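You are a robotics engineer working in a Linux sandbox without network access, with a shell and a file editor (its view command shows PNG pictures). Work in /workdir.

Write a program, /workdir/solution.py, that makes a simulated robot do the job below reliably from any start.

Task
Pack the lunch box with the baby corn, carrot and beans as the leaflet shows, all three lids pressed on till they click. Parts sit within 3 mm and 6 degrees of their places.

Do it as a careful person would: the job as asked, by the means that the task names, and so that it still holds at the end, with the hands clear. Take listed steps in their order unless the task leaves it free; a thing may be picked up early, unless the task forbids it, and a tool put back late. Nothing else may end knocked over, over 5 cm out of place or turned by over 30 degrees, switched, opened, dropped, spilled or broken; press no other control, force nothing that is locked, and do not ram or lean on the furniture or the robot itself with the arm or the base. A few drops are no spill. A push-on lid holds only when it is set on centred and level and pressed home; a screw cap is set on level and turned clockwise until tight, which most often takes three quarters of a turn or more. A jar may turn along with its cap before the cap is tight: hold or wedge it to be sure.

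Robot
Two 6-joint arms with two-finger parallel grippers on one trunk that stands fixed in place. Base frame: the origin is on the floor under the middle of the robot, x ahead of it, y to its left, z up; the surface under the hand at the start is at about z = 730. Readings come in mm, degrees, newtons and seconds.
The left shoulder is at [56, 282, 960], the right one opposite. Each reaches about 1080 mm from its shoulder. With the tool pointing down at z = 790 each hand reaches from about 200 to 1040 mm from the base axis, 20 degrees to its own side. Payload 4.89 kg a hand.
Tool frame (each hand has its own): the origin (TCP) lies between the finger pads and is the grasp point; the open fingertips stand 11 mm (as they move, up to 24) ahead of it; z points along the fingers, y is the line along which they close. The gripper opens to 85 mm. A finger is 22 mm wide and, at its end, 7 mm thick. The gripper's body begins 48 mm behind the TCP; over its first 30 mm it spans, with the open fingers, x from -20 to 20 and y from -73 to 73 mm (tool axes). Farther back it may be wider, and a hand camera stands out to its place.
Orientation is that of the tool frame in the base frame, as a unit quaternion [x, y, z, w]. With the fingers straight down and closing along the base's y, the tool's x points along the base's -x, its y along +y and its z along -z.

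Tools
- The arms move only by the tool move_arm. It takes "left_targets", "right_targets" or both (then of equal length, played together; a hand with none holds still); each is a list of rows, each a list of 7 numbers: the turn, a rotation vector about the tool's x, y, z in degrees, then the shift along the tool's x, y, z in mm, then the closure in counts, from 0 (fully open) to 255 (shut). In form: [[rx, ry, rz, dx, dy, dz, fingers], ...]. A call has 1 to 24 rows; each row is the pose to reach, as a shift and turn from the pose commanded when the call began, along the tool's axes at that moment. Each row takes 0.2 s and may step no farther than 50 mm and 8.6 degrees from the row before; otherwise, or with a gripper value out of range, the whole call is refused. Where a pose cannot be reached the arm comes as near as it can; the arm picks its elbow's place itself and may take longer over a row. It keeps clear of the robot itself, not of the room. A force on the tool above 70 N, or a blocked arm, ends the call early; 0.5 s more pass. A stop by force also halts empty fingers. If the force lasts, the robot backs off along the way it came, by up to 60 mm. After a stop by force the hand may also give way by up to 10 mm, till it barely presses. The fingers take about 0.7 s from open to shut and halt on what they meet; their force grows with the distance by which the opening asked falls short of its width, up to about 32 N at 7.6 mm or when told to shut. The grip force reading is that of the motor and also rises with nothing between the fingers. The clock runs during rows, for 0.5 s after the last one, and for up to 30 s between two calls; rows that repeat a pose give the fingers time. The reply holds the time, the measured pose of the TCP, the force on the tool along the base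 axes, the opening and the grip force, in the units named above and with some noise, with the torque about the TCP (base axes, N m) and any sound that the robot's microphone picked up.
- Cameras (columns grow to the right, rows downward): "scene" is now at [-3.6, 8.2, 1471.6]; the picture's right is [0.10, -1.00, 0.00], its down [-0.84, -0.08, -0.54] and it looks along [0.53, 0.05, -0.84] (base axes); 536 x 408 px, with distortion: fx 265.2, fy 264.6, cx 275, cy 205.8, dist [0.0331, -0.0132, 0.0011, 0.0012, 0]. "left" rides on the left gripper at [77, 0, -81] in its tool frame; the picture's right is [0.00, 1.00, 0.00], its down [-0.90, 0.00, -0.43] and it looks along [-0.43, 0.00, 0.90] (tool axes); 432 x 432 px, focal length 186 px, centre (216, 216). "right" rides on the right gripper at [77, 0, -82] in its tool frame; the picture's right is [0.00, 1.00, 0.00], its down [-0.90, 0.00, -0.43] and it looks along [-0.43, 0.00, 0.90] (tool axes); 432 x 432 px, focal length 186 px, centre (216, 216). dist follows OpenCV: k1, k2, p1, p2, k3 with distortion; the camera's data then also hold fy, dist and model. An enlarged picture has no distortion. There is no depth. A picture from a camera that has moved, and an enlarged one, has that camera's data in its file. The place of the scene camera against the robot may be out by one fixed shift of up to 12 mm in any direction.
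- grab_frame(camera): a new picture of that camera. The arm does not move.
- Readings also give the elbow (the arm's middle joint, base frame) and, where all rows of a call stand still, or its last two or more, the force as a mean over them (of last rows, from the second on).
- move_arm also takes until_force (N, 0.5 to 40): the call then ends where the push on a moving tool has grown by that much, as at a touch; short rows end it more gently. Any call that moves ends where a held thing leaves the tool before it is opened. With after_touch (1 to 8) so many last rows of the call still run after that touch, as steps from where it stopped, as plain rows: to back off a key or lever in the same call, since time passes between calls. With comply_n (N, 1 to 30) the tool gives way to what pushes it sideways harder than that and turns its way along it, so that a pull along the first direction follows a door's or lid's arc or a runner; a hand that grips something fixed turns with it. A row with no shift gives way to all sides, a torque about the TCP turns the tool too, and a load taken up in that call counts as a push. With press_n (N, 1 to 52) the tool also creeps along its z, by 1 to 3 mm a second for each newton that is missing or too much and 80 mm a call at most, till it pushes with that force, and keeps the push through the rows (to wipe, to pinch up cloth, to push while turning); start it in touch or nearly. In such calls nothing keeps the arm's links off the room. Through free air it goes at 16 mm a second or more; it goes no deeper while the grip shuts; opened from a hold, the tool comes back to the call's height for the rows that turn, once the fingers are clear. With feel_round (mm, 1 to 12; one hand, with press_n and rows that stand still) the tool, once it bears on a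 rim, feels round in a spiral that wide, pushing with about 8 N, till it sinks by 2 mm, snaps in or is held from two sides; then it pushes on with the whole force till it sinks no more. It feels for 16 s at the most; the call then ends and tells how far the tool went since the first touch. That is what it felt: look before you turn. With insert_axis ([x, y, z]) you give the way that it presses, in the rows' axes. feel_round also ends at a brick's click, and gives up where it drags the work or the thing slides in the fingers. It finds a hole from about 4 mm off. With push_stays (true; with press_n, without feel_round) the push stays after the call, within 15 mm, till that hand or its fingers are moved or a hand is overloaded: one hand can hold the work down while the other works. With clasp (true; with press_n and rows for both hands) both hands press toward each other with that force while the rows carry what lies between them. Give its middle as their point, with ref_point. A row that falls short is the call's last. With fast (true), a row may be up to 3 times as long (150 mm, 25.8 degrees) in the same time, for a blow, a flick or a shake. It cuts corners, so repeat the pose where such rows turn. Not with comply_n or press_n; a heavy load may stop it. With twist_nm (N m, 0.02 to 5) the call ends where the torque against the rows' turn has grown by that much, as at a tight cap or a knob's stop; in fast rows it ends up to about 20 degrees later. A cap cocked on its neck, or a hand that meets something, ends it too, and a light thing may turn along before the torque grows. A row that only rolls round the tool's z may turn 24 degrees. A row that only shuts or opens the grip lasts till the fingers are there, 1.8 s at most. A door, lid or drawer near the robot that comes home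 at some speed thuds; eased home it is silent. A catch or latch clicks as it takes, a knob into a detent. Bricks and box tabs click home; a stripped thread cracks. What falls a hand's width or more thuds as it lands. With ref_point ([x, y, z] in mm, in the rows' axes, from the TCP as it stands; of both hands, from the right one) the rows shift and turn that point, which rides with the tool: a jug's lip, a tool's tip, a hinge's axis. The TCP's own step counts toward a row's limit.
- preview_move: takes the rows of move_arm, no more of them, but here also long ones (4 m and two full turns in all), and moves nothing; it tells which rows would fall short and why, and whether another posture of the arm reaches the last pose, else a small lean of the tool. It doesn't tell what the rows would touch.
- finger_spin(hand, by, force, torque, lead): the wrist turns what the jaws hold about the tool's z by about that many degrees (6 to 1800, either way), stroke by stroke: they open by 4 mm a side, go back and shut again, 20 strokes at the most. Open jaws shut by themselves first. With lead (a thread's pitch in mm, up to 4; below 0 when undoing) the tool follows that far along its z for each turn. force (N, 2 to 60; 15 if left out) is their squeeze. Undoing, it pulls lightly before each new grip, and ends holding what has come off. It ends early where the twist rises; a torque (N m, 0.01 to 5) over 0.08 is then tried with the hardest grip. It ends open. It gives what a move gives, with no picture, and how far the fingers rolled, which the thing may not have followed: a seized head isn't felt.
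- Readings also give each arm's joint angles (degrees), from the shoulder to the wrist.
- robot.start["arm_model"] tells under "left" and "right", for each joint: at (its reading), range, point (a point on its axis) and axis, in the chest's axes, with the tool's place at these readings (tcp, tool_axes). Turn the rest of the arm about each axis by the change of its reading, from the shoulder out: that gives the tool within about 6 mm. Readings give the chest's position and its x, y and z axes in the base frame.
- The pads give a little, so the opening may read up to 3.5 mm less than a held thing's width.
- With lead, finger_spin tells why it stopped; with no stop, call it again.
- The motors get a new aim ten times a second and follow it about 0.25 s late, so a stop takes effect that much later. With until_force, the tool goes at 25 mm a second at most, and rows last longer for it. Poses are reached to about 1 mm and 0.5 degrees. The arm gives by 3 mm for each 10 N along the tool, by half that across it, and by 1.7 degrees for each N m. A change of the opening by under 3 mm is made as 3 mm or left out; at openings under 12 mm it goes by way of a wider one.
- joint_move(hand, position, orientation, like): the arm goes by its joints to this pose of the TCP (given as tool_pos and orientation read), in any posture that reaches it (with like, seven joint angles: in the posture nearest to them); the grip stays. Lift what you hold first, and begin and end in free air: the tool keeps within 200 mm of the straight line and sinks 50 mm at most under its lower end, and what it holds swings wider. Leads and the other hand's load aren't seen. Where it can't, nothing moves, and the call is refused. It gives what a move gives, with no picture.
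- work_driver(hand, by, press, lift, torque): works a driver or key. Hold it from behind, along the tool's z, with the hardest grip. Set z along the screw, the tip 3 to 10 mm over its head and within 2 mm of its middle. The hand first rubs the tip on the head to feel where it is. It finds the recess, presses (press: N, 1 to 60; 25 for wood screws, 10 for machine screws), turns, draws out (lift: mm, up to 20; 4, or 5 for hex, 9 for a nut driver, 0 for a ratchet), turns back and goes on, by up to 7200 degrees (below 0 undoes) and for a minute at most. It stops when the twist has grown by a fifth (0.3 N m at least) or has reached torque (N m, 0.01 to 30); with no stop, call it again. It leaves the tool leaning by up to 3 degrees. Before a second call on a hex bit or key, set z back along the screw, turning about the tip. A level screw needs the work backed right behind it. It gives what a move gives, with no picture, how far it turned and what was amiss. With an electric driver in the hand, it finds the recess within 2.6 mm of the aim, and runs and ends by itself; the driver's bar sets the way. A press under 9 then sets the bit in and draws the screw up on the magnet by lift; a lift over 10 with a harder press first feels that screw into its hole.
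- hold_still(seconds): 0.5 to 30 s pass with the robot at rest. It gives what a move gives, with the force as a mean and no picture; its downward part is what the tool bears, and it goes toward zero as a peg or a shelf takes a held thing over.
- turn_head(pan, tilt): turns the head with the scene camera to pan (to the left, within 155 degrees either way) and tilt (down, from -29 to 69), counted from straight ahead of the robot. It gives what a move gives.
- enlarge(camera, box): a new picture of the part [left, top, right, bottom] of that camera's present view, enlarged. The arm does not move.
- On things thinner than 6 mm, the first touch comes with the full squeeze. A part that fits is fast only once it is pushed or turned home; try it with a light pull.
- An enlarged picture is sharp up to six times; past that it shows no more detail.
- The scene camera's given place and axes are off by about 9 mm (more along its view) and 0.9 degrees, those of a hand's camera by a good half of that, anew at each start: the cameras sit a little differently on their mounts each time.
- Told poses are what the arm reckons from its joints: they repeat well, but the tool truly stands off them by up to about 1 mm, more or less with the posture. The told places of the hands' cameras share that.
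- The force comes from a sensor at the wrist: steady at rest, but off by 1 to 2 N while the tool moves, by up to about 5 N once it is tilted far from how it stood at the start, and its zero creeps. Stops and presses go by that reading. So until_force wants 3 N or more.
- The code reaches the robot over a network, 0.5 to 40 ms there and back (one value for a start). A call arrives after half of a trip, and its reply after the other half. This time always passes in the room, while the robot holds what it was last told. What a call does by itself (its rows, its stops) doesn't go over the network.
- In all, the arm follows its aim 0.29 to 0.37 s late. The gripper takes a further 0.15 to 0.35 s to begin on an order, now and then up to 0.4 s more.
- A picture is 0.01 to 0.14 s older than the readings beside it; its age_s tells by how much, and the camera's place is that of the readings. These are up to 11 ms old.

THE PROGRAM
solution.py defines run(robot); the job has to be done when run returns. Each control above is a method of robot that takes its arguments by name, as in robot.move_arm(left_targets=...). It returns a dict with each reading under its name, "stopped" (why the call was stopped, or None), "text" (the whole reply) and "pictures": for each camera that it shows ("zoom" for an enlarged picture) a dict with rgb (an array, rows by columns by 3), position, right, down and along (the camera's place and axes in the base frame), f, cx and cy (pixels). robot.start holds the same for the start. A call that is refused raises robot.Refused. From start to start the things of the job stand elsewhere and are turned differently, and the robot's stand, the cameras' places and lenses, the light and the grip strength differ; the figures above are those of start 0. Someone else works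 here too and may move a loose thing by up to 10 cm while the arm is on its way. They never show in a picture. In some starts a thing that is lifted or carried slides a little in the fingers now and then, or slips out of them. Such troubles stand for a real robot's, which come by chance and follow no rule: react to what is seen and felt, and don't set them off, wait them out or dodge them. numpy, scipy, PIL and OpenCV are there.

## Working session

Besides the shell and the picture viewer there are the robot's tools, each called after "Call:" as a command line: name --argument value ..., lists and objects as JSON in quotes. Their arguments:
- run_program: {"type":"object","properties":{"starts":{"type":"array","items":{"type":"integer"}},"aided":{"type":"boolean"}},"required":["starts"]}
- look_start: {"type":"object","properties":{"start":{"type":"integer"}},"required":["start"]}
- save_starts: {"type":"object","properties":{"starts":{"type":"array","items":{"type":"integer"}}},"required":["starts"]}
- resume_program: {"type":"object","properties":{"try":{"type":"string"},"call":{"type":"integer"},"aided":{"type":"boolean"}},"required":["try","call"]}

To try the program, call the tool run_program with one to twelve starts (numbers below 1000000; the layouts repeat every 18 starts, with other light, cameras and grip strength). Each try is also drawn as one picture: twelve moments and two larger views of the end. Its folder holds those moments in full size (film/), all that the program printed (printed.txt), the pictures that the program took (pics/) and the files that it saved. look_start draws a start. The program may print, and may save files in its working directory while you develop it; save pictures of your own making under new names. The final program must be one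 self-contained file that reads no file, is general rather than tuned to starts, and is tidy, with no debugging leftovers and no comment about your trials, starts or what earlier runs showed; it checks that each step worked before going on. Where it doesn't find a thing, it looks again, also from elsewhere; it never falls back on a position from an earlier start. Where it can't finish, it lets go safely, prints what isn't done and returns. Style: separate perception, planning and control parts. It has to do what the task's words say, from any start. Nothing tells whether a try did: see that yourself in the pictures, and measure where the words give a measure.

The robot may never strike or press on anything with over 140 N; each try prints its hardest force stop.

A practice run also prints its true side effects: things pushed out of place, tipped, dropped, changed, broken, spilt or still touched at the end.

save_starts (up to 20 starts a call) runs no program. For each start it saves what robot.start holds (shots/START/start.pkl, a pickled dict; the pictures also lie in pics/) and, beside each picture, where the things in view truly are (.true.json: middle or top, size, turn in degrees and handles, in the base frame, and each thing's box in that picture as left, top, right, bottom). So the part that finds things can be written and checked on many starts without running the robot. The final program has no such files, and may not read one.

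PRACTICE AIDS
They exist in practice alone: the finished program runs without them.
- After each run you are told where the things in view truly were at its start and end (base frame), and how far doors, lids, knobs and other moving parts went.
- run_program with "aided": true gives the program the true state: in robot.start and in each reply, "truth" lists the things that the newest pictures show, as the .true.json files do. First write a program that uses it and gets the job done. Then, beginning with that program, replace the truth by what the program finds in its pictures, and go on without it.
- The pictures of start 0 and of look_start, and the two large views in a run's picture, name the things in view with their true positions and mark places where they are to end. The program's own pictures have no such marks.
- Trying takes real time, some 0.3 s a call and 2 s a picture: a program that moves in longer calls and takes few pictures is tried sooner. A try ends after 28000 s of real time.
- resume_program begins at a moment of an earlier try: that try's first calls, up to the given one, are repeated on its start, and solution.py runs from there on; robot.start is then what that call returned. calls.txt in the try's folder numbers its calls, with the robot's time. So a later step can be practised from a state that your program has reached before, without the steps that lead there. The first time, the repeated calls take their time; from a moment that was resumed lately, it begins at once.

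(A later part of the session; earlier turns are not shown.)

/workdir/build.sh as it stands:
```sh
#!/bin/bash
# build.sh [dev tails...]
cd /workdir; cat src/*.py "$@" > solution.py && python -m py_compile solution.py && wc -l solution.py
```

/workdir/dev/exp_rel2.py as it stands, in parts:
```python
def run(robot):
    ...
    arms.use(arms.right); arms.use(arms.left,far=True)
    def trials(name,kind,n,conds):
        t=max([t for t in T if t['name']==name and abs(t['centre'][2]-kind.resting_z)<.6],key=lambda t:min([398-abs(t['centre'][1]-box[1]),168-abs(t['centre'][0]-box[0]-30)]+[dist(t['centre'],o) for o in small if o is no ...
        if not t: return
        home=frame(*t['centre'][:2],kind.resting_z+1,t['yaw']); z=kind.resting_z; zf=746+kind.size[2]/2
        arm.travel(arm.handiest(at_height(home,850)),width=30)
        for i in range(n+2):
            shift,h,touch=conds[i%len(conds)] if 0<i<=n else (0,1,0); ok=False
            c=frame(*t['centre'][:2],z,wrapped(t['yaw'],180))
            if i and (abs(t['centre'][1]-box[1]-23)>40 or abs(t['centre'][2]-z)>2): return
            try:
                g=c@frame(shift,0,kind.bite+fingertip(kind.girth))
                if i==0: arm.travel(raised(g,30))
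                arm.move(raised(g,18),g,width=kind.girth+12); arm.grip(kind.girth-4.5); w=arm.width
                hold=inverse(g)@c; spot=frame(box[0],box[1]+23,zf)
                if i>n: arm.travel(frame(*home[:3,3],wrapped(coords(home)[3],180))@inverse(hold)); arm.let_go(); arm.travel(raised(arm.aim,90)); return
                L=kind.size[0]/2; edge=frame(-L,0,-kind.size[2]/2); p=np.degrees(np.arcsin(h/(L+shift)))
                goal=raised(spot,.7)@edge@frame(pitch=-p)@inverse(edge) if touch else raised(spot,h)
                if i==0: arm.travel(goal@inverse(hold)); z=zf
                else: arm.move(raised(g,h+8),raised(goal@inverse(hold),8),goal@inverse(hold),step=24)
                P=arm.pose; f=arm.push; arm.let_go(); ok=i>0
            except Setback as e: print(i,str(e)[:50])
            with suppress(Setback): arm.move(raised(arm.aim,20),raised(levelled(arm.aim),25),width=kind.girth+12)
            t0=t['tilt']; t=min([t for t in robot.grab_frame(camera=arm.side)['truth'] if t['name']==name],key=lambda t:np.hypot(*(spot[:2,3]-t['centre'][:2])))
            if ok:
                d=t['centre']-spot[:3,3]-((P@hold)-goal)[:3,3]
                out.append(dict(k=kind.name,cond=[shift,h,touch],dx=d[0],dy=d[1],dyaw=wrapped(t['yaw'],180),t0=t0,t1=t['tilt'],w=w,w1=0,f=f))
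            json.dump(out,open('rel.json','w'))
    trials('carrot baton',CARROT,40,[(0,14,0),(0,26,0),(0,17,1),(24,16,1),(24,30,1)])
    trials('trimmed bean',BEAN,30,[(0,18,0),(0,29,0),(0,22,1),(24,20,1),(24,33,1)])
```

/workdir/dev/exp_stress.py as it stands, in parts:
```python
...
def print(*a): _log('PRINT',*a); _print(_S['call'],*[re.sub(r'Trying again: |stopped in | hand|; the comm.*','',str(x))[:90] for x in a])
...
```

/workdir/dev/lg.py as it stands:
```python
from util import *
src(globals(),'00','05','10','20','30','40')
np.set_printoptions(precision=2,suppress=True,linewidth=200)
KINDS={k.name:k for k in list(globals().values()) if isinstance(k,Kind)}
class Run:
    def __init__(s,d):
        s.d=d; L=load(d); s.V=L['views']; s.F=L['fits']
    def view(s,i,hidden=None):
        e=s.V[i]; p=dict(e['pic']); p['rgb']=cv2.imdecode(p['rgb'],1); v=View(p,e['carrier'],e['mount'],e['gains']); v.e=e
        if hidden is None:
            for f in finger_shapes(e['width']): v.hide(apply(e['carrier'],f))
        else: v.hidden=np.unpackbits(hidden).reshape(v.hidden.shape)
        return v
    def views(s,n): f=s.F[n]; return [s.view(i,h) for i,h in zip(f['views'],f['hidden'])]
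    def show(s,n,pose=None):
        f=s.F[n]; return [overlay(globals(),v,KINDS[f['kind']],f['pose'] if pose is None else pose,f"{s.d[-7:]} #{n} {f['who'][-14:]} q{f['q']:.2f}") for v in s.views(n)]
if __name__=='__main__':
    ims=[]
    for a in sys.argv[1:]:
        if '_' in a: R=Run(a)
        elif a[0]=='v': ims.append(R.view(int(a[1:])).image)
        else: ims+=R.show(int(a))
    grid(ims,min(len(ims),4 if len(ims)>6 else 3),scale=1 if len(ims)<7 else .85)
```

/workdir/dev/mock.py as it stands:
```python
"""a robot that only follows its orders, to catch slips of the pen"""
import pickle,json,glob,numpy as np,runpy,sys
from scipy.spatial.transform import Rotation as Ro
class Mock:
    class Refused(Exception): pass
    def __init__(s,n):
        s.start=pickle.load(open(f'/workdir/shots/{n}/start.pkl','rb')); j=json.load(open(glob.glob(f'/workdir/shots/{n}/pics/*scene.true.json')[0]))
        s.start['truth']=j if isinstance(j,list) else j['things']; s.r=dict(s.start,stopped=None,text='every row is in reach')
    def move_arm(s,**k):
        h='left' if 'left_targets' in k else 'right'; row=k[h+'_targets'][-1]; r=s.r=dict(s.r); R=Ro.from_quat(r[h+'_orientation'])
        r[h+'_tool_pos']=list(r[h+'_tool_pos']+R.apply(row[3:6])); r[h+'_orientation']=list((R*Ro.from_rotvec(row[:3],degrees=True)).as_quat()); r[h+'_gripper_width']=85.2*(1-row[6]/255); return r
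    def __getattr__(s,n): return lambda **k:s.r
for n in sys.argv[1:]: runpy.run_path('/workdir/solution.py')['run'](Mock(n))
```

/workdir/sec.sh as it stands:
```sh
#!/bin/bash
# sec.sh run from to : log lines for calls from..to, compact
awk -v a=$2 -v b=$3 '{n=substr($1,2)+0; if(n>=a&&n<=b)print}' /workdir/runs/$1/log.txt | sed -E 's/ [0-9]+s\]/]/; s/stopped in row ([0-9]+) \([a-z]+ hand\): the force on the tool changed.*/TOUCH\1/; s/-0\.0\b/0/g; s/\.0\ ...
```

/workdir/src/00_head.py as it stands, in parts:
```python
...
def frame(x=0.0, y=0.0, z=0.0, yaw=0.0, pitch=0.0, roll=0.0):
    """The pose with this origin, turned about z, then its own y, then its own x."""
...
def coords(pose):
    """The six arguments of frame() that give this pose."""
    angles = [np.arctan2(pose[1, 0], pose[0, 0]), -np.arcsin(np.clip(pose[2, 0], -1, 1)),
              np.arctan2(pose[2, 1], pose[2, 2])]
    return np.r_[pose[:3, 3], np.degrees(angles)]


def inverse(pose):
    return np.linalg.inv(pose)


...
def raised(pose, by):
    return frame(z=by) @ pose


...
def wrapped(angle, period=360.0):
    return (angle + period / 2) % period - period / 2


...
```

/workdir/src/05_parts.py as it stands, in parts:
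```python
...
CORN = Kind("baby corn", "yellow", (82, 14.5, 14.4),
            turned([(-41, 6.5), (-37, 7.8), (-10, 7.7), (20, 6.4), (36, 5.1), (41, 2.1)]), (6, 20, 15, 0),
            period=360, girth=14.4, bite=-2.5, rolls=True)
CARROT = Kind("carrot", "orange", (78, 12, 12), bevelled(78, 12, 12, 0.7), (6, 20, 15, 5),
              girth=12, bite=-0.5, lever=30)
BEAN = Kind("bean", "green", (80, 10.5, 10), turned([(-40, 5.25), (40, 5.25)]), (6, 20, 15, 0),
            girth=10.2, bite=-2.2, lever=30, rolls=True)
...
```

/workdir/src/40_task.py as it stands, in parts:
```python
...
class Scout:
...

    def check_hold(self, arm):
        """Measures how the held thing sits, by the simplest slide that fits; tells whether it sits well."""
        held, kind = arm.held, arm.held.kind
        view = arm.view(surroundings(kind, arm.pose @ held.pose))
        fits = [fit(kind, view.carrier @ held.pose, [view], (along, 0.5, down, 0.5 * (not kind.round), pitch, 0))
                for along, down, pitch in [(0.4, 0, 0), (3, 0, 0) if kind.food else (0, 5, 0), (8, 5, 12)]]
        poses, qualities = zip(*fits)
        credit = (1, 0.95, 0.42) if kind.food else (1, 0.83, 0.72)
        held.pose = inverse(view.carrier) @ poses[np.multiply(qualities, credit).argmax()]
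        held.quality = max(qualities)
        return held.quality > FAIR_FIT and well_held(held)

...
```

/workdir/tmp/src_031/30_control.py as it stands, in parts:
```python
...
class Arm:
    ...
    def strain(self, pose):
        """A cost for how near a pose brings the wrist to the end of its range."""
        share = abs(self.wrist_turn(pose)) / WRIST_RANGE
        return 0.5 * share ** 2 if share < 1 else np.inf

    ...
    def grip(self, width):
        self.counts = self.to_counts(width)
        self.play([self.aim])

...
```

Call:
run_program --starts '[18,19,20,21,22,24,25,26]' --aided true

```text
start 18: the program ran to its end; ended at 782 s after 592 calls; force stops 0; side effects: none; picture: runs/033_start18/film.png
truly, at the start (base frame, mm): divider middle [597.0, 55.0, 757.0], turned 0.0 degrees; divider middle [597.0, -95.0, 757.0], turned 0.0 degrees; baby corn cob middle [404.0, 251.0, 749.0], turned -67.0 degrees; carrot baton middle [475.0, 290.0, 748.0], turned 63.0 degrees; trimmed bean middle [585.0, 401.0, 735.0], turned 0.0 degrees; baby corn cob middle [542.0, 195.0, 749.0], turned 171.0 degrees; carrot baton middle [361.0, 390.0, 745.0], turned 76.0 degrees; trimmed bean middle [360.0, 41.0, 747.0], turned -57.0 degrees; baby corn cob middle [672.0, 286.0, 749.0], turned 27.0 degrees; carrot baton middle [367.0, -61.0, 748.0], turned -82.0 degrees; trimmed bean middle [455.0, 382.0, 747.0], turned -128.0 degrees; sauce pot middle [319.0, -265.0, 748.0], turned -138.0 degrees; short chopstick middle [365.0, -295.0, 754.0], turned -90.0 degrees; short chopstick middle [405.0, -295.0, 754.0], turned -90.0 degrees; sauce pot lid middle [449.0, -344.0, 748.0], turned 179.0 degrees; lunch box lid middle [646.0, -342.0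, 752.0], turned 7.0 degrees
truly, at the end (base frame, mm): divider middle [473.0, 20.0, 761.0], turned 90.0 degrees; divider middle [473.0, -31.0, 761.0], turned -90.0 degrees; baby corn cob middle [472.0, 32.0, 753.0], turned 2.0 degrees; carrot baton middle [473.0, -23.0, 752.0], turned 0.0 degrees; trimmed bean middle [473.0, -41.0, 751.0], turned 0.0 degrees; baby corn cob middle [471.0, 67.0, 753.0], turned -1.0 degrees; carrot baton middle [473.0, -11.0, 752.0], turned 0.0 degrees; trimmed bean middle [473.0, -68.0, 751.0], turned 0.0 degrees; baby corn cob middle [475.0, 49.0, 753.0], turned -1.0 degrees; carrot baton middle [474.0, 8.0, 752.0], turned 0.0 degrees; trimmed bean middle [473.0, -54.0, 751.0], turned -179.0 degrees; sauce pot middle [318.0, -265.0, 748.0], turned -138.0 degrees; short chopstick middle [365.0, -295.0, 754.0], turned -90.0 degrees; short chopstick middle [405.0, -295.0, 754.0], turned -90.0 degrees; sauce pot lid middle [449.0, -344.0, 748.0], turned 179.0 degrees; lunch box lid middle [646.0, -342.0, 752.0], turned 7.0 degrees
439 something is in the way of the carrot
552 something is in the way of the bean
592 Not done: carrot (lies off its place), baby corn (lies off its place)

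start 19: the program ran to its end; ended at 636 s after 466 calls; force stops 0; side effects: none; picture: runs/033_start19/film.png
truly, at the start (base frame, mm): divider middle [647.0, 5.0, 757.0], turned 0.0 degrees; divider middle [647.0, -145.0, 757.0], turned 0.0 degrees; baby corn cob middle [726.0, 203.0, 748.0], turned -138.0 degrees; carrot baton middle [733.0, 304.0, 745.0], turned 133.0 degrees; trimmed bean middle [435.0, 232.0, 747.0], turned 113.0 degrees; baby corn cob middle [723.0, -33.0, 749.0], turned 54.0 degrees; carrot baton middle [410.0, 42.0, 748.0], turned -40.0 degrees; trimmed bean middle [366.0, 197.0, 735.0], turned -104.0 degrees; baby corn cob middle [627.0, 147.0, 749.0], turned 69.0 degrees; carrot baton middle [400.0, -96.0, 748.0], turned 44.0 degrees; trimmed bean middle [583.0, 347.0, 743.0], turned -105.0 degrees; sauce pot middle [707.0, -190.0, 753.0], turned 43.0 degrees; short chopstick middle [415.0, -345.0, 754.0], turned -90.0 degrees; short chopstick middle [455.0, -345.0, 754.0], turned -90.0 degrees; sauce pot lid middle [503.0, -320.0, 748.0], turned -90.0 degrees; lunch box lid middle [663.0, -345.0, 752.0], turned -90.0 degrees
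truly, at the end (base frame, mm): divider middle [523.0, -30.0, 761.0], turned 90.0 degrees; divider middle [522.0, -79.0, 761.0], turned -90.0 degrees; baby corn cob middle [526.0, 0.0, 753.0], turned 0.0 degrees; carrot baton middle [523.0, -41.0, 752.0], turned 180.0 degrees; trimmed bean middle [522.0, -90.0, 751.0], turned 180.0 degrees; baby corn cob middle [523.0, -15.0, 753.0], turned 2.0 degrees; carrot baton middle [522.0, -59.0, 752.0], turned 0.0 degrees; trimmed bean middle [523.0, -104.0, 751.0], turned 0.0 degrees; baby corn cob middle [523.0, 17.0, 753.0], turned -1.0 degrees; carrot baton middle [522.0, -71.0, 752.0], turned 0.0 degrees; trimmed bean middle [519.0, -117.0, 751.0], turned 0.0 degrees; sauce pot middle [707.0, -190.0, 753.0], turned 43.0 degrees; short chopstick middle [415.0, -345.0, 754.0], turned -90.0 degrees; short chopstick middle [455.0, -345.0, 754.0], turned -90.0 degrees; sauce pot lid middle [503.0, -320.0, 748.0], turned -90.0 degrees; lunch box lid middle [663.0, -345.0, 752.0], turned -90.0 degrees
398 something is in the way of the bean
406 something is in the way of the bean
466 Not done: carrot (lies off its place), bean (lies off its place)

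start 20: the program ran to its end; ended at 537 s after 430 calls; force stops 0; side effects: none; picture: runs/033_start20/film.png
truly, at the start (base frame, mm): divider middle [597.0, -45.0, 757.0], turned 0.0 degrees; divider middle [597.0, -195.0, 757.0], turned 0.0 degrees; baby corn cob middle [642.0, 231.0, 749.0], turned 56.0 degrees; carrot baton middle [632.0, 125.0, 748.0], turned -70.0 degrees; trimmed bean middle [440.0, 259.0, 747.0], turned 2.0 degrees; baby corn cob middle [551.0, 137.0, 749.0], turned -149.0 degrees; carrot baton middle [534.0, 285.0, 747.0], turned -111.0 degrees; trimmed bean middle [377.0, 207.0, 747.0], turned 12.0 degrees; baby corn cob middle [697.0, 7.0, 737.0], turned 79.0 degrees; carrot baton middle [343.0, -81.0, 748.0], turned -68.0 degrees; trimmed bean middle [434.0, 148.0, 747.0], turned -35.0 degrees; sauce pot middle [339.0, -217.0, 753.0], turned 109.0 degrees; short chopstick middle [365.0, -395.0, 754.0], turned -90.0 degrees; short chopstick middle [405.0, -395.0, 754.0], turned -90.0 degrees; sauce pot lid middle [453.0, -370.0, 748.0], turned -90.0 degrees; lunch box lid middle [613.0, -395.0, 752.0], turned -90.0 degrees
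truly, at the end (base frame, mm): divider middle [472.0, -130.0, 761.0], turned -90.0 degrees; divider middle [473.0, -80.0, 761.0], turned 90.0 degrees; baby corn cob middle [473.0, -69.0, 753.0], turned -2.0 degrees; carrot baton middle [472.0, -94.0, 752.0], turned -6.0 degrees; trimmed bean middle [440.0, 259.0, 747.0], turned 2.0 degrees; baby corn cob middle [475.0, -49.0, 753.0], turned -2.0 degrees; carrot baton middle [472.0, -120.0, 752.0], turned -179.0 degrees; trimmed bean middle [377.0, 207.0, 747.0], turned 12.0 degrees; baby corn cob middle [473.0, -33.0, 753.0], turned -4.0 degrees; carrot baton middle [471.0, -109.0, 758.0], turned 179.0 degrees; trimmed bean middle [434.0, 148.0, 747.0], turned -35.0 degrees; sauce pot middle [339.0, -217.0, 753.0], turned 109.0 degrees; short chopstick middle [365.0, -395.0, 754.0], turned -90.0 degrees; short chopstick middle [405.0, -395.0, 754.0], turned -90.0 degrees; sauce pot lid middle [453.0, -370.0, 748.0], turned -90.0 degrees; lunch box lid middle [613.0, -395.0, 752.0], turned -90.0 degrees
318 something is in the way of the carrot
337 a carrot does not lie in its row
355 the carrot has to be taken afresh
387 a carrot does not lie in its row
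397 the fingers cannot get at the carrot
407 the fingers cannot get at the carrot
417 the fingers cannot get at the carrot
427 Giving up: the fingers cannot get at the carrot
430 Not done: carrot, bean, bean, bean, baby corn (lies off its place)

start 21: the program ran to its end; ended at 908 s after 642 calls; force stops 0; side effects: none; picture: runs/033_start21/film.png
truly, at the start (base frame, mm): divider middle [747.0, 105.0, 757.0], turned 0.0 degrees; divider middle [747.0, -45.0, 757.0], turned 0.0 degrees; baby corn cob middle [735.0, 405.0, 749.0], turned -122.0 degrees; carrot baton middle [541.0, 232.0, 748.0], turned -103.0 degrees; trimmed bean middle [512.0, 310.0, 747.0], turned 32.0 degrees; baby corn cob middle [843.0, 415.0, 743.0], turned 39.0 degrees; carrot baton middle [776.0, 311.0, 748.0], turned -144.0 degrees; trimmed bean middle [522.0, 415.0, 747.0], turned 156.0 degrees; baby corn cob middle [646.0, 176.0, 749.0], turned -144.0 degrees; carrot baton middle [487.0, 92.0, 748.0], turned 89.0 degrees; trimmed bean middle [608.0, 445.0, 744.0], turned 102.0 degrees; sauce pot middle [490.0, 4.0, 753.0], turned 0.0 degrees; short chopstick middle [515.0, -245.0, 754.0], turned -90.0 degrees; short chopstick middle [555.0, -245.0, 754.0], turned -90.0 degrees; sauce pot lid middle [603.0, -220.0, 748.0], turned -90.0 degrees; lunch box lid middle [792.0, -319.0, 752.0], turned 68.0 degrees
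truly, at the end (base frame, mm): divider middle [622.0, 20.0, 761.0], turned 90.0 degrees; divider middle [623.0, 70.0, 761.0], turned -90.0 degrees; baby corn cob middle [623.0, 117.0, 753.0], turned -2.0 degrees; carrot baton middle [622.0, 42.0, 752.0], turned 177.0 degrees; trimmed bean middle [623.0, 10.0, 751.0], turned 0.0 degrees; baby corn cob middle [625.0, 84.0, 753.0], turned 1.0 degrees; carrot baton middle [623.0, 54.0, 752.0], turned 177.0 degrees; trimmed bean middle [622.0, -5.0, 751.0], turned -180.0 degrees; baby corn cob middle [624.0, 102.0, 753.0], turned 0.0 degrees; carrot baton middle [621.0, 28.0, 752.0], turned 180.0 degrees; trimmed bean middle [622.0, -17.0, 751.0], turned 0.0 degrees; sauce pot middle [490.0, 4.0, 753.0], turned 0.0 degrees; short chopstick middle [515.0, -245.0, 754.0], turned -90.0 degrees; short chopstick middle [555.0, -245.0, 754.0], turned -90.0 degrees; sauce pot lid middle [603.0, -220.0, 748.0], turned -90.0 degrees; lunch box lid middle [792.0, -319.0, 752.0], turned 68.0 degrees
642 Not done: carrot (lies off its place), carrot (lies off its place), carrot (lies off its p

start 22: the program ran to its end; ended at 644 s after 487 calls; force stops 0; side effects: none; picture: runs/033_start22/film.png
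truly, at the start (base frame, mm): divider middle [547.0, 55.0, 757.0], turned 0.0 degrees; divider middle [547.0, -95.0, 757.0], turned 0.0 degrees; baby corn cob middle [537.0, 362.0, 749.0], turned 106.0 degrees; carrot baton middle [604.0, 278.0, 748.0], turned -98.0 degrees; trimmed bean middle [430.0, 394.0, 744.0], turned 96.0 degrees; baby corn cob middle [352.0, 213.0, 749.0], turned 59.0 degrees; carrot baton middle [553.0, 199.0, 748.0], turned -118.0 degrees; trimmed bean middle [630.0, 381.0, 735.0], turned -88.0 degrees; baby corn cob middle [289.0, -46.0, 749.0], turned 82.0 degrees; carrot baton middle [636.0, 135.0, 744.0], turned -116.0 degrees; trimmed bean middle [331.0, 349.0, 747.0], turned -29.0 degrees; sauce pot middle [329.0, -138.0, 753.0], turned -84.0 degrees; short chopstick middle [315.0, -295.0, 754.0], turned -90.0 degrees; short chopstick middle [355.0, -295.0, 754.0], turned -90.0 degrees; sauce pot lid middle [403.0, -270.0, 748.0], turned -90.0 degrees; lunch box lid middle [588.0, -378.0, 752.0], turned -113.0 degrees
truly, at the end (base frame, mm): divider middle [421.0, -32.0, 761.0], turned 89.0 degrees; divider middle [422.0, 18.0, 761.0], turned -91.0 degrees; baby corn cob middle [422.0, 67.0, 753.0], turned 1.0 degrees; carrot baton middle [421.0, -12.0, 752.0], turned 179.0 degrees; trimmed bean middle [421.0, -67.0, 751.0], turned 0.0 degrees; baby corn cob middle [422.0, 50.0, 753.0], turned -1.0 degrees; carrot baton middle [422.0, 7.0, 752.0], turned 179.0 degrees; trimmed bean middle [420.0, -56.0, 751.0], turned 180.0 degrees; baby corn cob middle [422.0, 33.0, 753.0], turned 1.0 degrees; carrot baton middle [421.0, -24.0, 752.0], turned -1.0 degrees; trimmed bean middle [419.0, -43.0, 751.0], turned 0.0 degrees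; sauce pot middle [329.0, -138.0, 753.0], turned -84.0 degrees; short chopstick middle [315.0, -295.0, 754.0], turned -90.0 degrees; short chopstick middle [355.0, -295.0, 754.0], turned -90.0 degrees; sauce pot lid middle [403.0, -270.0, 748.0], turned -90.0 degrees; lunch box lid middle [588.0, -378.0, 752.0], turned -113.0 degrees
324 something is in the way of the carrot
335 something is in the way of the carrot
487 Not done: carrot (lies off its place)

start 24: the program ran to its end; ended at 616 s after 449 calls; force stops 0; side effects: none; picture: runs/033_start24/film.png
truly, at the start (base frame, mm): divider middle [597.0, 5.0, 757.0], turned 0.0 degrees; divider middle [597.0, -145.0, 757.0], turned 0.0 degrees; baby corn cob middle [701.0, 161.0, 737.0], turned -124.0 degrees; carrot baton middle [411.0, 107.0, 748.0], turned 86.0 degrees; trimmed bean middle [346.0, 159.0, 747.0], turned -44.0 degrees; baby corn cob middle [656.0, -100.0, 749.0], turned 73.0 degrees; carrot baton middle [497.0, 332.0, 748.0], turned 103.0 degrees; trimmed bean middle [601.0, 325.0, 747.0], turned -17.0 degrees; baby corn cob middle [647.0, 24.0, 749.0], turned 123.0 degrees; carrot baton middle [480.0, 111.0, 748.0], turned 82.0 degrees; trimmed bean middle [320.0, 28.0, 735.0], turned 86.0 degrees; sauce pot middle [372.0, -165.0, 753.0], turned 88.0 degrees; short chopstick middle [365.0, -345.0, 754.0], turned -90.0 degrees; short chopstick middle [405.0, -345.0, 754.0], turned -90.0 degrees; sauce pot lid middle [453.0, -320.0, 748.0], turned -90.0 degrees; lunch box lid middle [600.0, -397.0, 752.0], turned 85.0 degrees
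truly, at the end (base frame, mm): divider middle [473.0, -80.0, 761.0], turned -90.0 degrees; divider middle [473.0, -30.0, 761.0], turned -90.0 degrees; baby corn cob middle [474.0, -15.0, 753.0], turned 1.0 degrees; carrot baton middle [473.0, -72.0, 752.0], turned 180.0 degrees; trimmed bean middle [472.0, -117.0, 751.0], turned 1.0 degrees; baby corn cob middle [474.0, 3.0, 753.0], turned 0.0 degrees; carrot baton middle [473.0, -41.0, 752.0], turned 0.0 degrees; trimmed bean middle [474.0, -90.0, 751.0], turned -1.0 degrees; baby corn cob middle [474.0, 19.0, 753.0], turned -4.0 degrees; carrot baton middle [473.0, -56.0, 752.0], turned 0.0 degrees; trimmed bean middle [472.0, -103.0, 751.0], turned 179.0 degrees; sauce pot middle [372.0, -165.0, 753.0], turned 88.0 degrees; short chopstick middle [365.0, -345.0, 754.0], turned -90.0 degrees; short chopstick middle [405.0, -345.0, 754.0], turned -90.0 degrees; sauce pot lid middle [453.0, -320.0, 748.0], turned -90.0 degrees; lunch box lid middle [600.0, -397.0, 752.0], turned 85.0 degrees
418 the bean has to be taken afresh
449 The lunch box is packed and all three lids clicked.

start 25: the program ran to its end; ended at 1149 s after 745 calls; force stops 0; side effects: none; picture: runs/033_start25/film.png
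truly, at the start (base frame, mm): divider middle [547.0, 55.0, 757.0], turned 0.0 degrees; divider middle [547.0, -95.0, 757.0], turned 0.0 degrees; baby corn cob middle [309.0, 147.0, 749.0], turned -160.0 degrees; carrot baton middle [444.0, 358.0, 748.0], turned 99.0 degrees; trimmed bean middle [548.0, 196.0, 747.0], turned -170.0 degrees; baby corn cob middle [604.0, 18.0, 749.0], turned -134.0 degrees; carrot baton middle [633.0, 378.0, 736.0], turned 131.0 degrees; trimmed bean middle [509.0, 356.0, 747.0], turned -35.0 degrees; baby corn cob middle [586.0, 146.0, 749.0], turned -3.0 degrees; carrot baton middle [288.0, -8.0, 748.0], turned -83.0 degrees; trimmed bean middle [304.0, 410.0, 735.0], turned -151.0 degrees; sauce pot middle [285.0, -134.0, 753.0], turned 53.0 degrees; short chopstick middle [315.0, -295.0, 754.0], turned -90.0 degrees; short chopstick middle [355.0, -295.0, 754.0], turned -90.0 degrees; sauce pot lid middle [403.0, -270.0, 748.0], turned -90.0 degrees; lunch box lid middle [563.0, -295.0, 752.0], turned -90.0 degrees
truly, at the end (base frame, mm): divider middle [422.0, 33.0, 761.0], turned 93.0 degrees; divider middle [425.0, -16.0, 761.0], turned -87.0 degrees; baby corn cob middle [414.0, 140.0, 749.0], turned 3.0 degrees; carrot baton middle [444.0, 358.0, 748.0], turned 99.0 degrees; trimmed bean middle [548.0, 196.0, 747.0], turned -170.0 degrees; baby corn cob middle [418.0, 82.0, 753.0], turned 11.0 degrees; carrot baton middle [633.0, 378.0, 736.0], turned 131.0 degrees; trimmed bean middle [509.0, 356.0, 747.0], turned -35.0 degrees; baby corn cob middle [426.0, 56.0, 753.0], turned 21.0 degrees; carrot baton middle [288.0, -8.0, 748.0], turned -83.0 degrees; trimmed bean middle [304.0, 410.0, 735.0], turned -151.0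 degrees; sauce pot middle [285.0, -134.0, 753.0], turned 53.0 degrees; short chopstick middle [315.0, -295.0, 754.0], turned -90.0 degrees; short chopstick middle [355.0, -295.0, 754.0], turned -90.0 degrees; sauce pot lid middle [403.0, -270.0, 748.0], turned -90.0 degrees; lunch box lid middle [563.0, -295.0, 752.0], turned -90.0 degrees
103 row 5 (right): the held thing left the tool
652 the place of the baby corn is blocked
657 the place of the baby corn is blocked
679 the place of the baby corn is blocked
684 the place of the baby corn is blocked
706 the place of the baby corn is blocked
711 the place of the baby corn is blocked
733 the place of the baby corn is blocked
738 Giving up: the place of the baby corn is blocked
745 Not done: baby corn, carrot, carrot, carrot, bean, bean, bean, baby corn (lies off its pla

start 26: the program ran to its end; ended at 644 s after 487 calls; force stops 0; side effects: none; picture: runs/033_start26/film.png
truly, at the start (base frame, mm): divider middle [697.0, 55.0, 757.0], turned 0.0 degrees; divider middle [697.0, -95.0, 757.0], turned 0.0 degrees; baby corn cob middle [724.0, 414.0, 737.0], turned 160.0 degrees; carrot baton middle [446.0, 363.0, 748.0], turned 16.0 degrees; trimmed bean middle [624.0, 337.0, 747.0], turned -79.0 degrees; baby corn cob middle [677.0, 235.0, 749.0], turned 152.0 degrees; carrot baton middle [780.0, 283.0, 746.0], turned 169.0 degrees; trimmed bean middle [536.0, 206.0, 747.0], turned 13.0 degrees; baby corn cob middle [477.0, 280.0, 749.0], turned 16.0 degrees; carrot baton middle [668.0, 25.0, 748.0], turned -85.0 degrees; trimmed bean middle [449.0, 77.0, 747.0], turned -37.0 degrees; sauce pot middle [436.0, -46.0, 753.0], turned -180.0 degrees; short chopstick middle [465.0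, -295.0, 754.0], turned -90.0 degrees; short chopstick middle [505.0, -295.0, 754.0], turned -90.0 degrees; sauce pot lid middle [553.0, -270.0, 748.0], turned -90.0 degrees; lunch box lid middle [713.0, -295.0, 752.0], turned -90.0 degrees
truly, at the end (base frame, mm): divider middle [572.0, 19.0, 761.0], turned 90.0 degrees; divider middle [573.0, -30.0, 761.0], turned -90.0 degrees; baby corn cob middle [573.0, 51.0, 753.0], turned 0.0 degrees; carrot baton middle [573.0, -22.0, 752.0], turned 0.0 degrees; trimmed bean middle [573.0, -65.0, 751.0], turned 180.0 degrees; baby corn cob middle [574.0, 66.0, 753.0], turned 0.0 degrees; carrot baton middle [573.0, -6.0, 752.0], turned -180.0 degrees; trimmed bean middle [573.0, -40.0, 751.0], turned 0.0 degrees; baby corn cob middle [573.0, 34.0, 753.0], turned -2.0 degrees; carrot baton middle [572.0, 8.0, 752.0], turned 0.0 degrees; trimmed bean middle [573.0, -53.0, 751.0], turned 0.0 degrees; sauce pot middle [436.0, -46.0, 753.0], turned -180.0 degrees; short chopstick middle [465.0, -295.0, 754.0], turned -90.0 degrees; short chopstick middle [505.0, -295.0, 754.0], turned -90.0 degrees; sauce pot lid middle [553.0, -270.0, 748.0], turned -90.0 degrees; lunch box lid middle [713.0, -295.0, 752.0], turned -90.0 degrees
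421 something is in the way of the bean
487 The lunch box is packed and all three lids clicked.
```

```bash
cd /workdir; cat > dev/rows2.py <<'E'
"""compact: measured y (from row middle) / yaw [x] per check, strokes and releases"""
import sys,re,glob
c=lambda v:f'{v:.1f}'.replace('.0','').replace('-0 ','0 ')
for d in sorted(glob.glob(f'/workdir/runs/{sys.argv[1]}*')):
  for kind in sys.argv[2:]:
    o=[]; cur=''
    for l in open(d+'/log.txt'):
        if '=====' in l: cur=l
        if kind not in cur: continue
        n=re.match(r'\[(\d+)',l)
        if 'RELEASE' in l: o.append(f'| {n.group(1)}:')
        if 'PRINT' in l: o.append('!')
        m=re.match(r'\[(\d+).*ROW (\D+) v(\d+) (\[\[.*?\]\]) true (\[.*\)\]|\[\])(.*)',l)
        if m: o.append(','.join(c(p[1])+(f'/{(y+90)%180-90:.0f}' if abs((y+90)%180-90)>2.5 else '')+(f'x{p[0]:.1f}' if abs(p[0])>1.8 else '') for p,y,t in sorted(eval(m.group(5)),key=lambda a:-a[0][1]))+(' '+m.group(6)[1]+m.group(6)[6:8] if m.group(6) else ''))
    print(d.split('start')[1],kind[:4],' '.join(o)[:420])
E
python dev/rows2.py 033 corn carrot bean
```

```text
18 corn | 145: 22.3 R25 17.3 | 181: 16.9,-22.1 R25 16.9,-16.1 | 220: 16.8x-2.6,-2.2,-16.2
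18 carr | 249: 17.3 R40 11.4 P50 17.2 R40 11.2 P50 17.2 R40 18.2 R40 18.4 R40 12.3 P50 17.3 R40 12.6 P50 17.5 R40 5.3 P50 | 431: ! | 444: 13.4,-5.6 | 467: 13.4,-4.6,-16.6 13.5,-4.5,-16.5
18 bean | 495: 2 P40 6.8 P45 12.7 | 548: ! | 557: 12.4,-14.6 | 581: 12.4,-0.6,-14.6 !
19 corn | 138: 20.5 R25 15.4 | 172: 15.6,-21.4 R25 15.5,-16.5 | 208: 15.6,-1.4x2.8,-16.4
19 carr | 233: 1.6/3 P55 13.8 | 269: 13.9,-4.1 | 295: 13.9,-4.1,-16.1 14,-4,-16
19 bean | 322: 0.2 P40 5.3 P45 5.3 P45 11 P45 12.1 | 387: ! | 403: ! | 429: 11.9,-15.1x-3.7 | 453: 12.4,-1.6,-14.6x-4.0 !
20 corn | 137: 1.7 P45 15.4 | 180: 15.5/-4,-1.5/-7x2.1 P50 15.4/-4,-0.6x2.0 | 214: 15.5/-4,-0.5x2.1,-20.5/-3 15.3/-4,-0.7x2.0,-20.7/-3
20 carr | 242: 16.6 R40 10.6 | 286: 10.5,-14.5 | 315: ! | 323: ! ! | 372: ! ! ! ! ! !
20 bean 
21 corn | 140: 21.2 R25 15.3 P65 16.3 | 192: 16.1,-13.9/6x3.9 P35 16.5,-14.5x2.9 P30 16.3,-16.7x2.7 | 240: 16.1,1.2,-16.8x2.8
21 carr | 265: 17.4 R40 11.1 P50 17.2 R40 18.2 R40 12.4 P50 18.3 R40 17.2 R40 17.4 R40 12.5 P50 18.3 R40 17.2 R40 17.6 R40 | 444: 17.6,-16.4 R40 11.8,-16.2 | 501: 9.9/-3,-3.1/-3,-17.1
21 bean | 523: 2.1 P40 2.9 P85 6.8 P45 11.8 P45 12.8 | 605: 12.9,-2.1 | 629: 12.9,-2.1,-14.1 12.7,-2.3,-14.3 !
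22 corn | 137: 21.5 R25 17.5 | 185: 17.9,-9.1 P40 17.9,-17.1 | 225: 17.9,-0.1,-17.1
22 carr | 250: 2.1 P60 14.1 | 286: 13.8,-5.2 | 320: ! | 329: ! | 358: 13.5,-4.5,-16.5 13.4,-4.6,-16.6
22 bean | 389: 14.8x-2.8 R35 10.6x-1.9 | 426: 10.7x-2.0,-5.2 P75 11.2x-2.0,-8.8 P80 10.9x-2.0,-13.1 | 474: 10.9x-2.3,-2.1,-13.1 !
24 corn | 138: 18.4/-3 | 162: 18.5/-3,-1.5 P40 18.4/-3,-8.6/3 P35 18.4/-3,-15.6 | 216: 18.3/-4,2.3,-15.7
24 carr | 246: 3.2 P60 14.4 | 289: 14.6,-16.4 | 316: 14.6,0.6,-16.4
24 bean | 343: 15.2 R35 11.1 P45 13.1 | 391: 13.2,-13.8 ! | 435: 13.2,0.2,-13.8 !
25 corn | 147: -8.7/18x4.3 P85 -9.1/18x4.2 P85 -9.3/18x4.3 P85 -9.5/18x4.2 P85 -8.6/18x4.2 P85 -9.4/19x4.2 P85 -8.6/19x4.3 P85 -8.7/19x4.4 P85 -9.2/19x4.6 P85 -9.4/19x4.6 P85 -8.7/19x4.5 P85 -9.1/19x4.7 P85 | 271: 16.9/8,-9.2/19x4.8 P80 17.1/9,-9/19x4.7 P80 17.2/9,-8.9/19x3.7 P80 16.7/9,-8.5/19x3.8 P80 16.6/9,-8.5/19x3.9 P80 16.8/9,-9.3/20x3.7 P80 16.5/9,-8.7/20x4.0 P80 17.4/9,-8.7/20x4.0 P80 17.5/9,-8.7/20x3.7 P80 16.8/9,-9
25 carr 
25 bean 
26 corn | 150: 19.6/4 R25 13.8/5 P35 15.6/-3 P35 16.7 | 213: 16.6,-21.4 R25 16.8,-16.2 | 248: 16.5,0.5,-16.5
26 carr | 273: 7.7 P50 13.8 | 313: 13.8,-16.2 | 339: 13.8,0.8,-16.2
26 bean | 366: 15.1 R35 11.1 P45 13.3 | 417: ! | 426: 13.5,-3.5 P75 13.2,-8.8 P75 13.4,-11.6 | 476: 13.4,0.4,-11.6 !
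```

```bash
cd /workdir; f(){ ./sec.sh 033_start$1 $2 $3 240 | grep -v "check_base\|SETTLE\|settle\|look_down\|recover\|=====\|PLACED\|PRINT" | sed 's/ T \[[^]]*\]//; s/check_hold //; s/stopped in //; s/(left hand)//' | cut -c1-165; echo; }; f 19 197 208; f 18 210 220; f 19 384 392;  f 19 426 436; f 26 414 430; f 22 386 396
```

```text
[197] identify #187 inspect/sight baby corn [727.3,203,748.7,-137.2,-16.4,0] d [-0.2,-0.2,-0.5,-172.2,-16.4,0] q 0.99 ERR [0.3,0,0.7] -137 23
[199] l inspect/travel 5 [727,203.3,845.3,42.9,0,0] F [0.6,0.6,-0.1] w 85.1 0.1 
[200] fit #188 inspect baby corn [727.1,203.8,746.6,-137.5,-15.2,0.1] d [-0.9,-0.7,-1.9,-0.2,1.2,0] q 0.97 ERR [0.1,0.8,-1.4] -137 23
[200] recognise #189 inspect baby corn [727.1,203.8,746.5,-137.5,-15.2,0] d [-0.4,-0.7,-2.1,-0.2,-15.2,0] q 0.97 ERR [0.1,0.8,-1.5] -137 23
[201] GRASP baby corn [727.1,203.8,746.6,-137.5,-15.2,0.1] hold [12,0,-21.6,-180,0,0] 26.4 -5
[202] l travel 8 [722.9,199.8,798.2,42.6,15,0.1] F [0.1,1,0.5] w 26.2 0 
[203] l probe 7 [722.8,199.9,770.7,42.6,15,0.1] F [0.2,0.8,0.4] w 26.2 0 
[204] l grip 1 [722.7,199.9,770.7,42.6,15,-0.1] F [0.4,0.7,0.6] w 14.8 17 
[205] l travel 24 [590.3,59.3,844.8,-115,4.5,0.3] F [-0.1,0.9,0] w 14.8 16.7 
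[206] l travel 10 [535.6,1.4,845,-179.9,0,0] F [0.2,0.5,-0.4] w 14.8 16.4 
[207] fit #190 baby corn [523.8,1,823.2,-0.1,-0.3,0.2] d [0.1,-0.4,0,-0.2,0,0] q 0.69 ERR [-0.2,0,-0.8] 0 17
[207] fit #191 baby corn [523.9,1.1,823.2,0,-0.3,0.2] d [0.2,-0.3,0,-0.1,0,0] q 0.63 ERR [-0.1,0.1,-0.8] 0 17
[207] fit #192 baby corn [523.1,1.1,822,0,0.8,0.2] d [-0.6,-0.3,-1.2,-0.1,1.1,0] q 0.65 ERR [-0.9,0.1,-2] 0 17
[208] RELEASE [0,0,11,-0.2]

[210] identify #179 inspect/sight baby corn [672.5,284.1,753.9,29.6,8.9,0] d [4,-1.8,4.7,4.6,8.9,0] q 1 ERR [0.5,-1.9,4.9] 27 1
[212] l inspect/travel 5 [673.5,283.8,845.7,29.3,-0.1,-0.1] F [0.3,-0.4,0] w 85.1 0.1 
[213] fit #180 inspect baby corn [671.8,285.5,749.4,27.4,2.7,-0.3] d [0.7,1.5,-4.4,-2.2,-6.2,0] q 0.99 ERR [-0.2,-0.5,0.4] 27 1
[213] recognise #181 inspect baby corn [671.8,285.5,749.4,27.4,2.7,0] d [0,1.5,-4.5,-2.2,2.7,0] q 0.99 ERR [-0.2,-0.5,0.4] 27 1
[214] GRASP baby corn [671.8,285.5,749.2,27.4,0,0] hold [0,0,-21.6,0,0,0] 26.4 -6.5
[215] l travel 5 [671.2,285.3,799.1,27.7,0,-0.1] F [-0.2,-0.1,0.2] w 26.8 0.1 
[216] l probe 7 [671.4,285.3,770.9,27.7,0,-0.1] F [0.2,0,-0.1] w 26.8 0.1 
[217] l grip 1 [671.4,285.3,770.9,27.7,0,-0.1] F [0,-0.1,0.1] w 14.3 12.8 
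[218] l travel 12 [472,50.9,844.3,-0.2,-0.1,0.2] F [0.2,0.1,0] w 14.3 12.8 
[219] fit #182 baby corn [472.3,50.8,822.6,0.4,-0.1,0.2] d [-0.1,-0.2,0,0.6,0,0] q 0.73 ERR [-0.7,-0.2,0.6] 0 1
[219] fit #183 baby corn [472.2,50.8,822.6,0.3,-0.1,0.2] d [-0.2,-0.2,0,0.5,0,0] q 0.73 ERR [-0.8,-0.2,0.6] 0 1
[219] fit #184 baby corn [471.7,50.6,825.4,0.1,-2.8,0.2] d [-0.7,-0.4,2.8,0.3,-2.6,0] q 0.62 ERR [-1.3,-0.4,3.4] 0 1
[220] RELEASE [0,0,11,0]

[384] l grip 1 [591.8,379.9,758.5,75.1,12.6,-0.3] F [-0.3,0.9,-0.7] w 10.3 21.1 
[385] l travel 17 [553.4,-115.1,844.4,-0.1,0.2,0] F [-0.6,1.2,-1.1] w 10.3 21.5 
[386] fit #254 bean [523.7,-114.5,822.6,-0.2,0,0] d [0,0.5,0,-0.1,0,0] q 1 ERR [-0.3,0.5,0.6] 180 3
[386] fit #255 bean [523.7,-114.5,822.6,-0.2,0,0] d [-0.1,0.5,0,-0.1,0,0] q 1 ERR [-0.3,0.5,0.6] 180 3
[386] fit #256 bean [523.8,-114.5,819.1,-0.1,-6.6,0] d [0,0.6,-3.5,-0.1,-6.7,0] q 1 ERR [-0.2,0.5,-2.9] 180 3
[387] RELEASE [-23.6,-2.7,31.3,-29.9]
[388] l lower 6 [528.8,-117.5,852.2,0.1,-30,0] F [-0.5,0,-1.6] w 10.3 20.8 

[426] r grip 1 [433,-139.4,769.1,-90.3,-0.2,0.2] F [0.1,-0.2,0.3] w 9.9 21.4 
[427] r travel 17 [552.7,-114.7,844.6,-0.1,0.1,0.1] F [-0.4,-0.1,0.1] w 9.9 21.2 
[428] fit #265 bean [522.4,-114.4,822.7,179.9,-0.4,-0.1] d [0,-0.3,0,-0.1,0,0] q 1 ERR [-0.6,0.6,-0.3] 0 0
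[428] fit #266 bean [522.4,-114.4,822.7,179.9,-0.4,-0.1] d [0,-0.3,0,-0.1,0,0] q 1 ERR [-0.6,0.6,-0.3] 0 0
[428] fit #267 bean [522.4,-114.4,822.2,179.9,1.4,-0.1] d [0,-0.3,-0.5,-0.1,1.9,0] q 1 ERR [-0.6,0.6,-0.8] 0 0
[429] RELEASE [-23.3,-2.7,31,-29.7]
[430] r lower 6 [529,-118.3,852.2,0.1,-29.7,0.1] F [0.7,-0.1,0.2] w 9.9 21.5 
[432] r lower/probe 17 [529.3,-117.2,804,0.1,-29.5,0.1] F [0.3,0.7,0.3] w 9.9 20.9 
[433] r let_go/grip 1 [529.2,-117.2,804,0.1,-29.5,0.1] F [0.3,0.2,0.5] w 14.1 0 

[414] l grip 1 [618.8,366.2,769.2,100.7,0,0] F [0.4,-0.3,0.3] w 10.4 14.4 
[415] l travel 18 [603,-65.9,843.9,-0.1,-0.2,0.1] F [0.2,0.2,-0.1] w 10.4 14.3 
[416] fit #268 bean [572.5,-65.8,821.6,0,-0.2,0] d [-0.1,0,0,0.2,0,0] q 0.95 ERR [-0.5,-0.8,0.6] -180 0
[416] fit #269 bean [572.4,-65.8,821.6,0,-0.2,0] d [-0.2,0,0,0.2,0,0] q 0.93 ERR [-0.6,-0.8,0.6] -180 0
[416] fit #270 bean [572.3,-65.8,821.7,0,-1.1,0] d [-0.2,0,0.1,0.1,-1,0] q 0.95 ERR [-0.7,-0.8,0.7] -180 0
[417] RELEASE [-22.9,-2.6,30.8,-29]
[418] l lower 6 [579.7,-68.2,852.4,-0.2,-29,-0.1] F [-0.1,-0.5,1.8] w 10.4 14.8 
[421] l lower/probe 17 [581.1,-69.2,829,-0.2,-29,-0.1] F [0.2,-0.7,2.1] w 10.4 14.7 TOUCH11
[424] l travel 6 [602.9,-66.1,845.8,-0.3,0,0] F [0.1,0.5,-0.1] w 10.4 14.8 
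[425] fit #272 bean [572.1,-65.5,823.6,-0.3,0,0] d [-0.2,0.4,0,-0.1,0,0] q 1 ERR [-0.9,-0.5,-1.4] 180 3
[425] fit #273 bean [572,-65.5,823.6,-0.3,0,0] d [-0.3,0.4,0,-0.1,0,0] q 1 ERR [-1,-0.5,-1.4] 180 3
[425] fit #274 bean [572,-65.5,823.4,-0.4,-1.2,0] d [-0.3,0.5,-0.3,-0.2,-1.2,0] q 1 ERR [-1,-0.5,-1.6] 180 3
[426] RELEASE [-22.9,7.2,30.9,-29]
[427] l lower 6 [580.1,-59,852.5,-0.1,-29,0] F [0,-0.3,1.3] w 10.4 14.5 
[428] l lower/probe 17 [580.7,-59.1,803.5,-0.1,-29,0] F [0.4,0,2.4] w 10.4 14.7 
[429] l let_go/grip 1 [580.7,-59.1,803.5,-0.1,-29,0] F [0.2,-0.2,2.3] w 14.3 0.1 

[386] l grip 1 [357.9,335.4,769.4,-29,0,0.1] F [-0.4,0.6,0.9] w 10.1 19.5 
[387] l travel 14 [453.5,-41.5,845.4,-0.5,-0.3,-0.1] F [-0.3,0.4,0.3] w 10.1 20.1 
[388] fit #228 bean [423.1,-41.2,822.8,179.4,0.4,0.1] d [-0.3,-0.1,0,-0.1,0,0] q 0.97 ERR [0.1,-0.2,-0.2] -1 1
[388] fit #229 bean [423.2,-41.2,822.8,179.4,0.4,0.1] d [-0.4,-0.1,0,-0.1,0,0] q 0.97 ERR [0.2,-0.2,-0.2] -1 1
[388] fit #230 bean [423.2,-41.1,819.3,179.3,6.9,0.1] d [-0.4,-0.2,-3.5,-0.2,6.5,0] q 1 ERR [0.2,-0.1,-3.7] -1 1
[389] RELEASE [-24,2.9,31.6,-30]
[390] l lower 6 [428.3,-38.9,853.6,-0.1,-29.7,-0.1] F [0.6,0.3,0] w 10.1 19 
[395] l lower/probe 16 [427.9,-39.1,805.3,-0.5,-30.1,0.4] F [0.6,0.7,0.9] w 10.1 19.3 
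[396] l let_go/grip 1 [427.9,-39.1,805.3,-0.5,-30.1,0.4] F [0.8,0.9,0.6] w 14.1 0.1 
```

```bash
cd /workdir; python - <<'E'
s=open('dev/exp_rel2.py').read()
s=s.replace("def trials(name,kind,n,conds):","def trials(name,kind,n,conds,flip=None):")
s=s.replace("            c=frame(*t['centre'][:2],z,wrapped(t['yaw'],180))\n","            c=frame(*t['centre'][:2],z,wrapped(t['yaw'],180) if flip is None else wrapped(t['yaw']+flip))\n            if i==0: home=raised(c,1)\n            if arm.strain(c)>1: return\n")
s=s.replace("frame(*home[:3,3],wrapped(coords(home)[3],180))@inverse(hold)","home@inverse(hold)")
s=s.replace("goal=raised(spot,.7)@","goal=raised(spot,touch)@")
s=s.replace("arm.grip(kind.girth-4.5)","arm.grip(kind.girth-4.5-2*(flip==0 and shift>0))")
s=s[:s.index("    trials('carrot baton'")]+'''    trials('baby corn cob',CORN,21,[(0,11,0),(30,16,-3),(30,24,-3)],180)
    trials('baby corn cob',CORN,21,[(0,11,0),(24,14,-1.5),(24,22,-1.5)],0)
    trials('carrot baton',CARROT,12,[(30,34,-1),(30,36,-3)])
    trials('trimmed bean',BEAN,28,[(30,35,.7),(30,36,-1),(30,38,-3),(30,22,-2)])
'''
open('dev/exp_rel3.py','w').write(s)
E
./build.sh dev/exp_rel3.py; cd tmp; python ../dev/mock.py 0 6 2>&1 | tail -5; cd ..; ./sec.sh 033_start25 138 156 200 | sed 's/ T \[[^]]*\]//' | cut -c1-230; cd dev; python lg.py 033_start25 v$(grep -a -m1 -o 'ROW baby corn v[0-9]*' ../runs/033_start25/log.txt | grep -o '[0-9]*$')
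```

```text
1664 solution.py
[139] l inspect/travel 5 [584.9,145.6,845,-1.3,-0.1,-0.3] F [0.3,-0.2,0.4] w 85.2 0.2 
[140] fit #169 inspect baby corn [585.8,146.8,748.6,-2.9,1.7,-0.2] d [0.5,1.5,-4.3,-1.8,-5.4,0] q 0.99 ERR [-0.2,0.8,-0.4] -3 1
[140] recognise #170 inspect baby corn [585.8,146.8,748.6,-2.9,1.7,0] d [0,1.5,-4.4,-1.8,1.7,0] q 0.99 ERR [-0.2,0.8,-0.4] -3 1
[141] GRASP baby corn [585.8,146.8,749.2,-2.9,0,0] hold [0,0,-21.6,0,0,0] 26.4 -6.5
[142] l travel 5 [586.3,146.8,798.6,-2.7,0.1,0.3] F [-0.2,0.2,0.6] w 26.9 0.1 
[143] l probe 7 [586.3,146.8,770.3,-2.7,0.1,0.3] F [0.2,0.1,0.6] w 26.9 0 
[144] l grip 1 [586.2,146.8,770.3,-2.7,0.1,0.3] F [-0.1,-0.1,1] w 14.4 12.8 
[145] l travel 10 [423.6,66.4,845,-0.3,-0.1,-0.2] F [0.5,0.4,0.4] w 14.4 12.8 
[146] fit #171 check_hold baby corn [423.2,66.4,823.9,-0.5,-0.2,-0.1] d [-0.1,0,0,-0.1,0,0] q 0.94 ERR [0.2,0.4,0.9] -1 1
[146] fit #172 check_hold baby corn [423.1,66.4,823.9,-0.5,-0.2,-0.1] d [-0.1,0,0,-0.1,0,0] q 0.97 ERR [0.1,0.4,0.9] -1 1
[146] fit #173 check_hold baby corn [423.2,66.3,825.8,-0.6,-7.3,-0.1] d [-0.1,0,1.9,-0.3,-7.1,0] q 0.84 ERR [0.2,0.3,2.8] -1 1
[147] fit #174 check_base/measure box [422.6,-18.8,764,0.2,0,0] d [-0.9,2,0,0.4,0,0] q 1
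[147] RELEASE [0,4.9,37.5,0.1]
[148] l lower 2 [422.4,73.7,859.8,0.2,0.2,0.1] F [0.1,0.2,0.1] w 14.4 12.7 
[149] l lower/settle 3 [423.2,73.6,859.6,0.2,0.2,0] F [0.1,0.4,0.4] w 14.4 13.1 
[150] l lower/settle 3 [422.1,73.2,859.7,0.2,0.2,0] F [0.2,0.3,0.7] w 14.4 12.9 
[151] l lower/settle 3 [422.6,72.9,859.8,0.2,0.2,0] F [-0.1,0.3,0.5] w 14.4 12.8 
[152] l lower/settle 3 [422.3,73.4,859.8,0.2,0.2,0] F [0.2,0.5,0.4] w 14.4 12.8 
[153] l lower/settle 3 [423,73.7,859.8,0.2,0.2,0] F [0.1,0.1,0.3] w 14.4 13.4 
[154] l lower/settle 3 [422.5,73.3,859.5,0.2,0.2,0] F [0.4,0.5,0.3] w 14.4 12.6 
[154] SETTLE 6 [-0.24,0.45,0,-0.11,0.11,0.12] [-0.14,0.05,-0.3,-0.11,0.11,0]
[155] l lower/probe 16 [422.8,73.2,812,0.2,0.2,0] F [0.1,0.3,0.5] w 14.4 13.3 
[156] l let_go/grip 1 [422.8,73.2,812,0.2,0.2,0] F [0.1,0.5,0.7] w 18.5 0 
```

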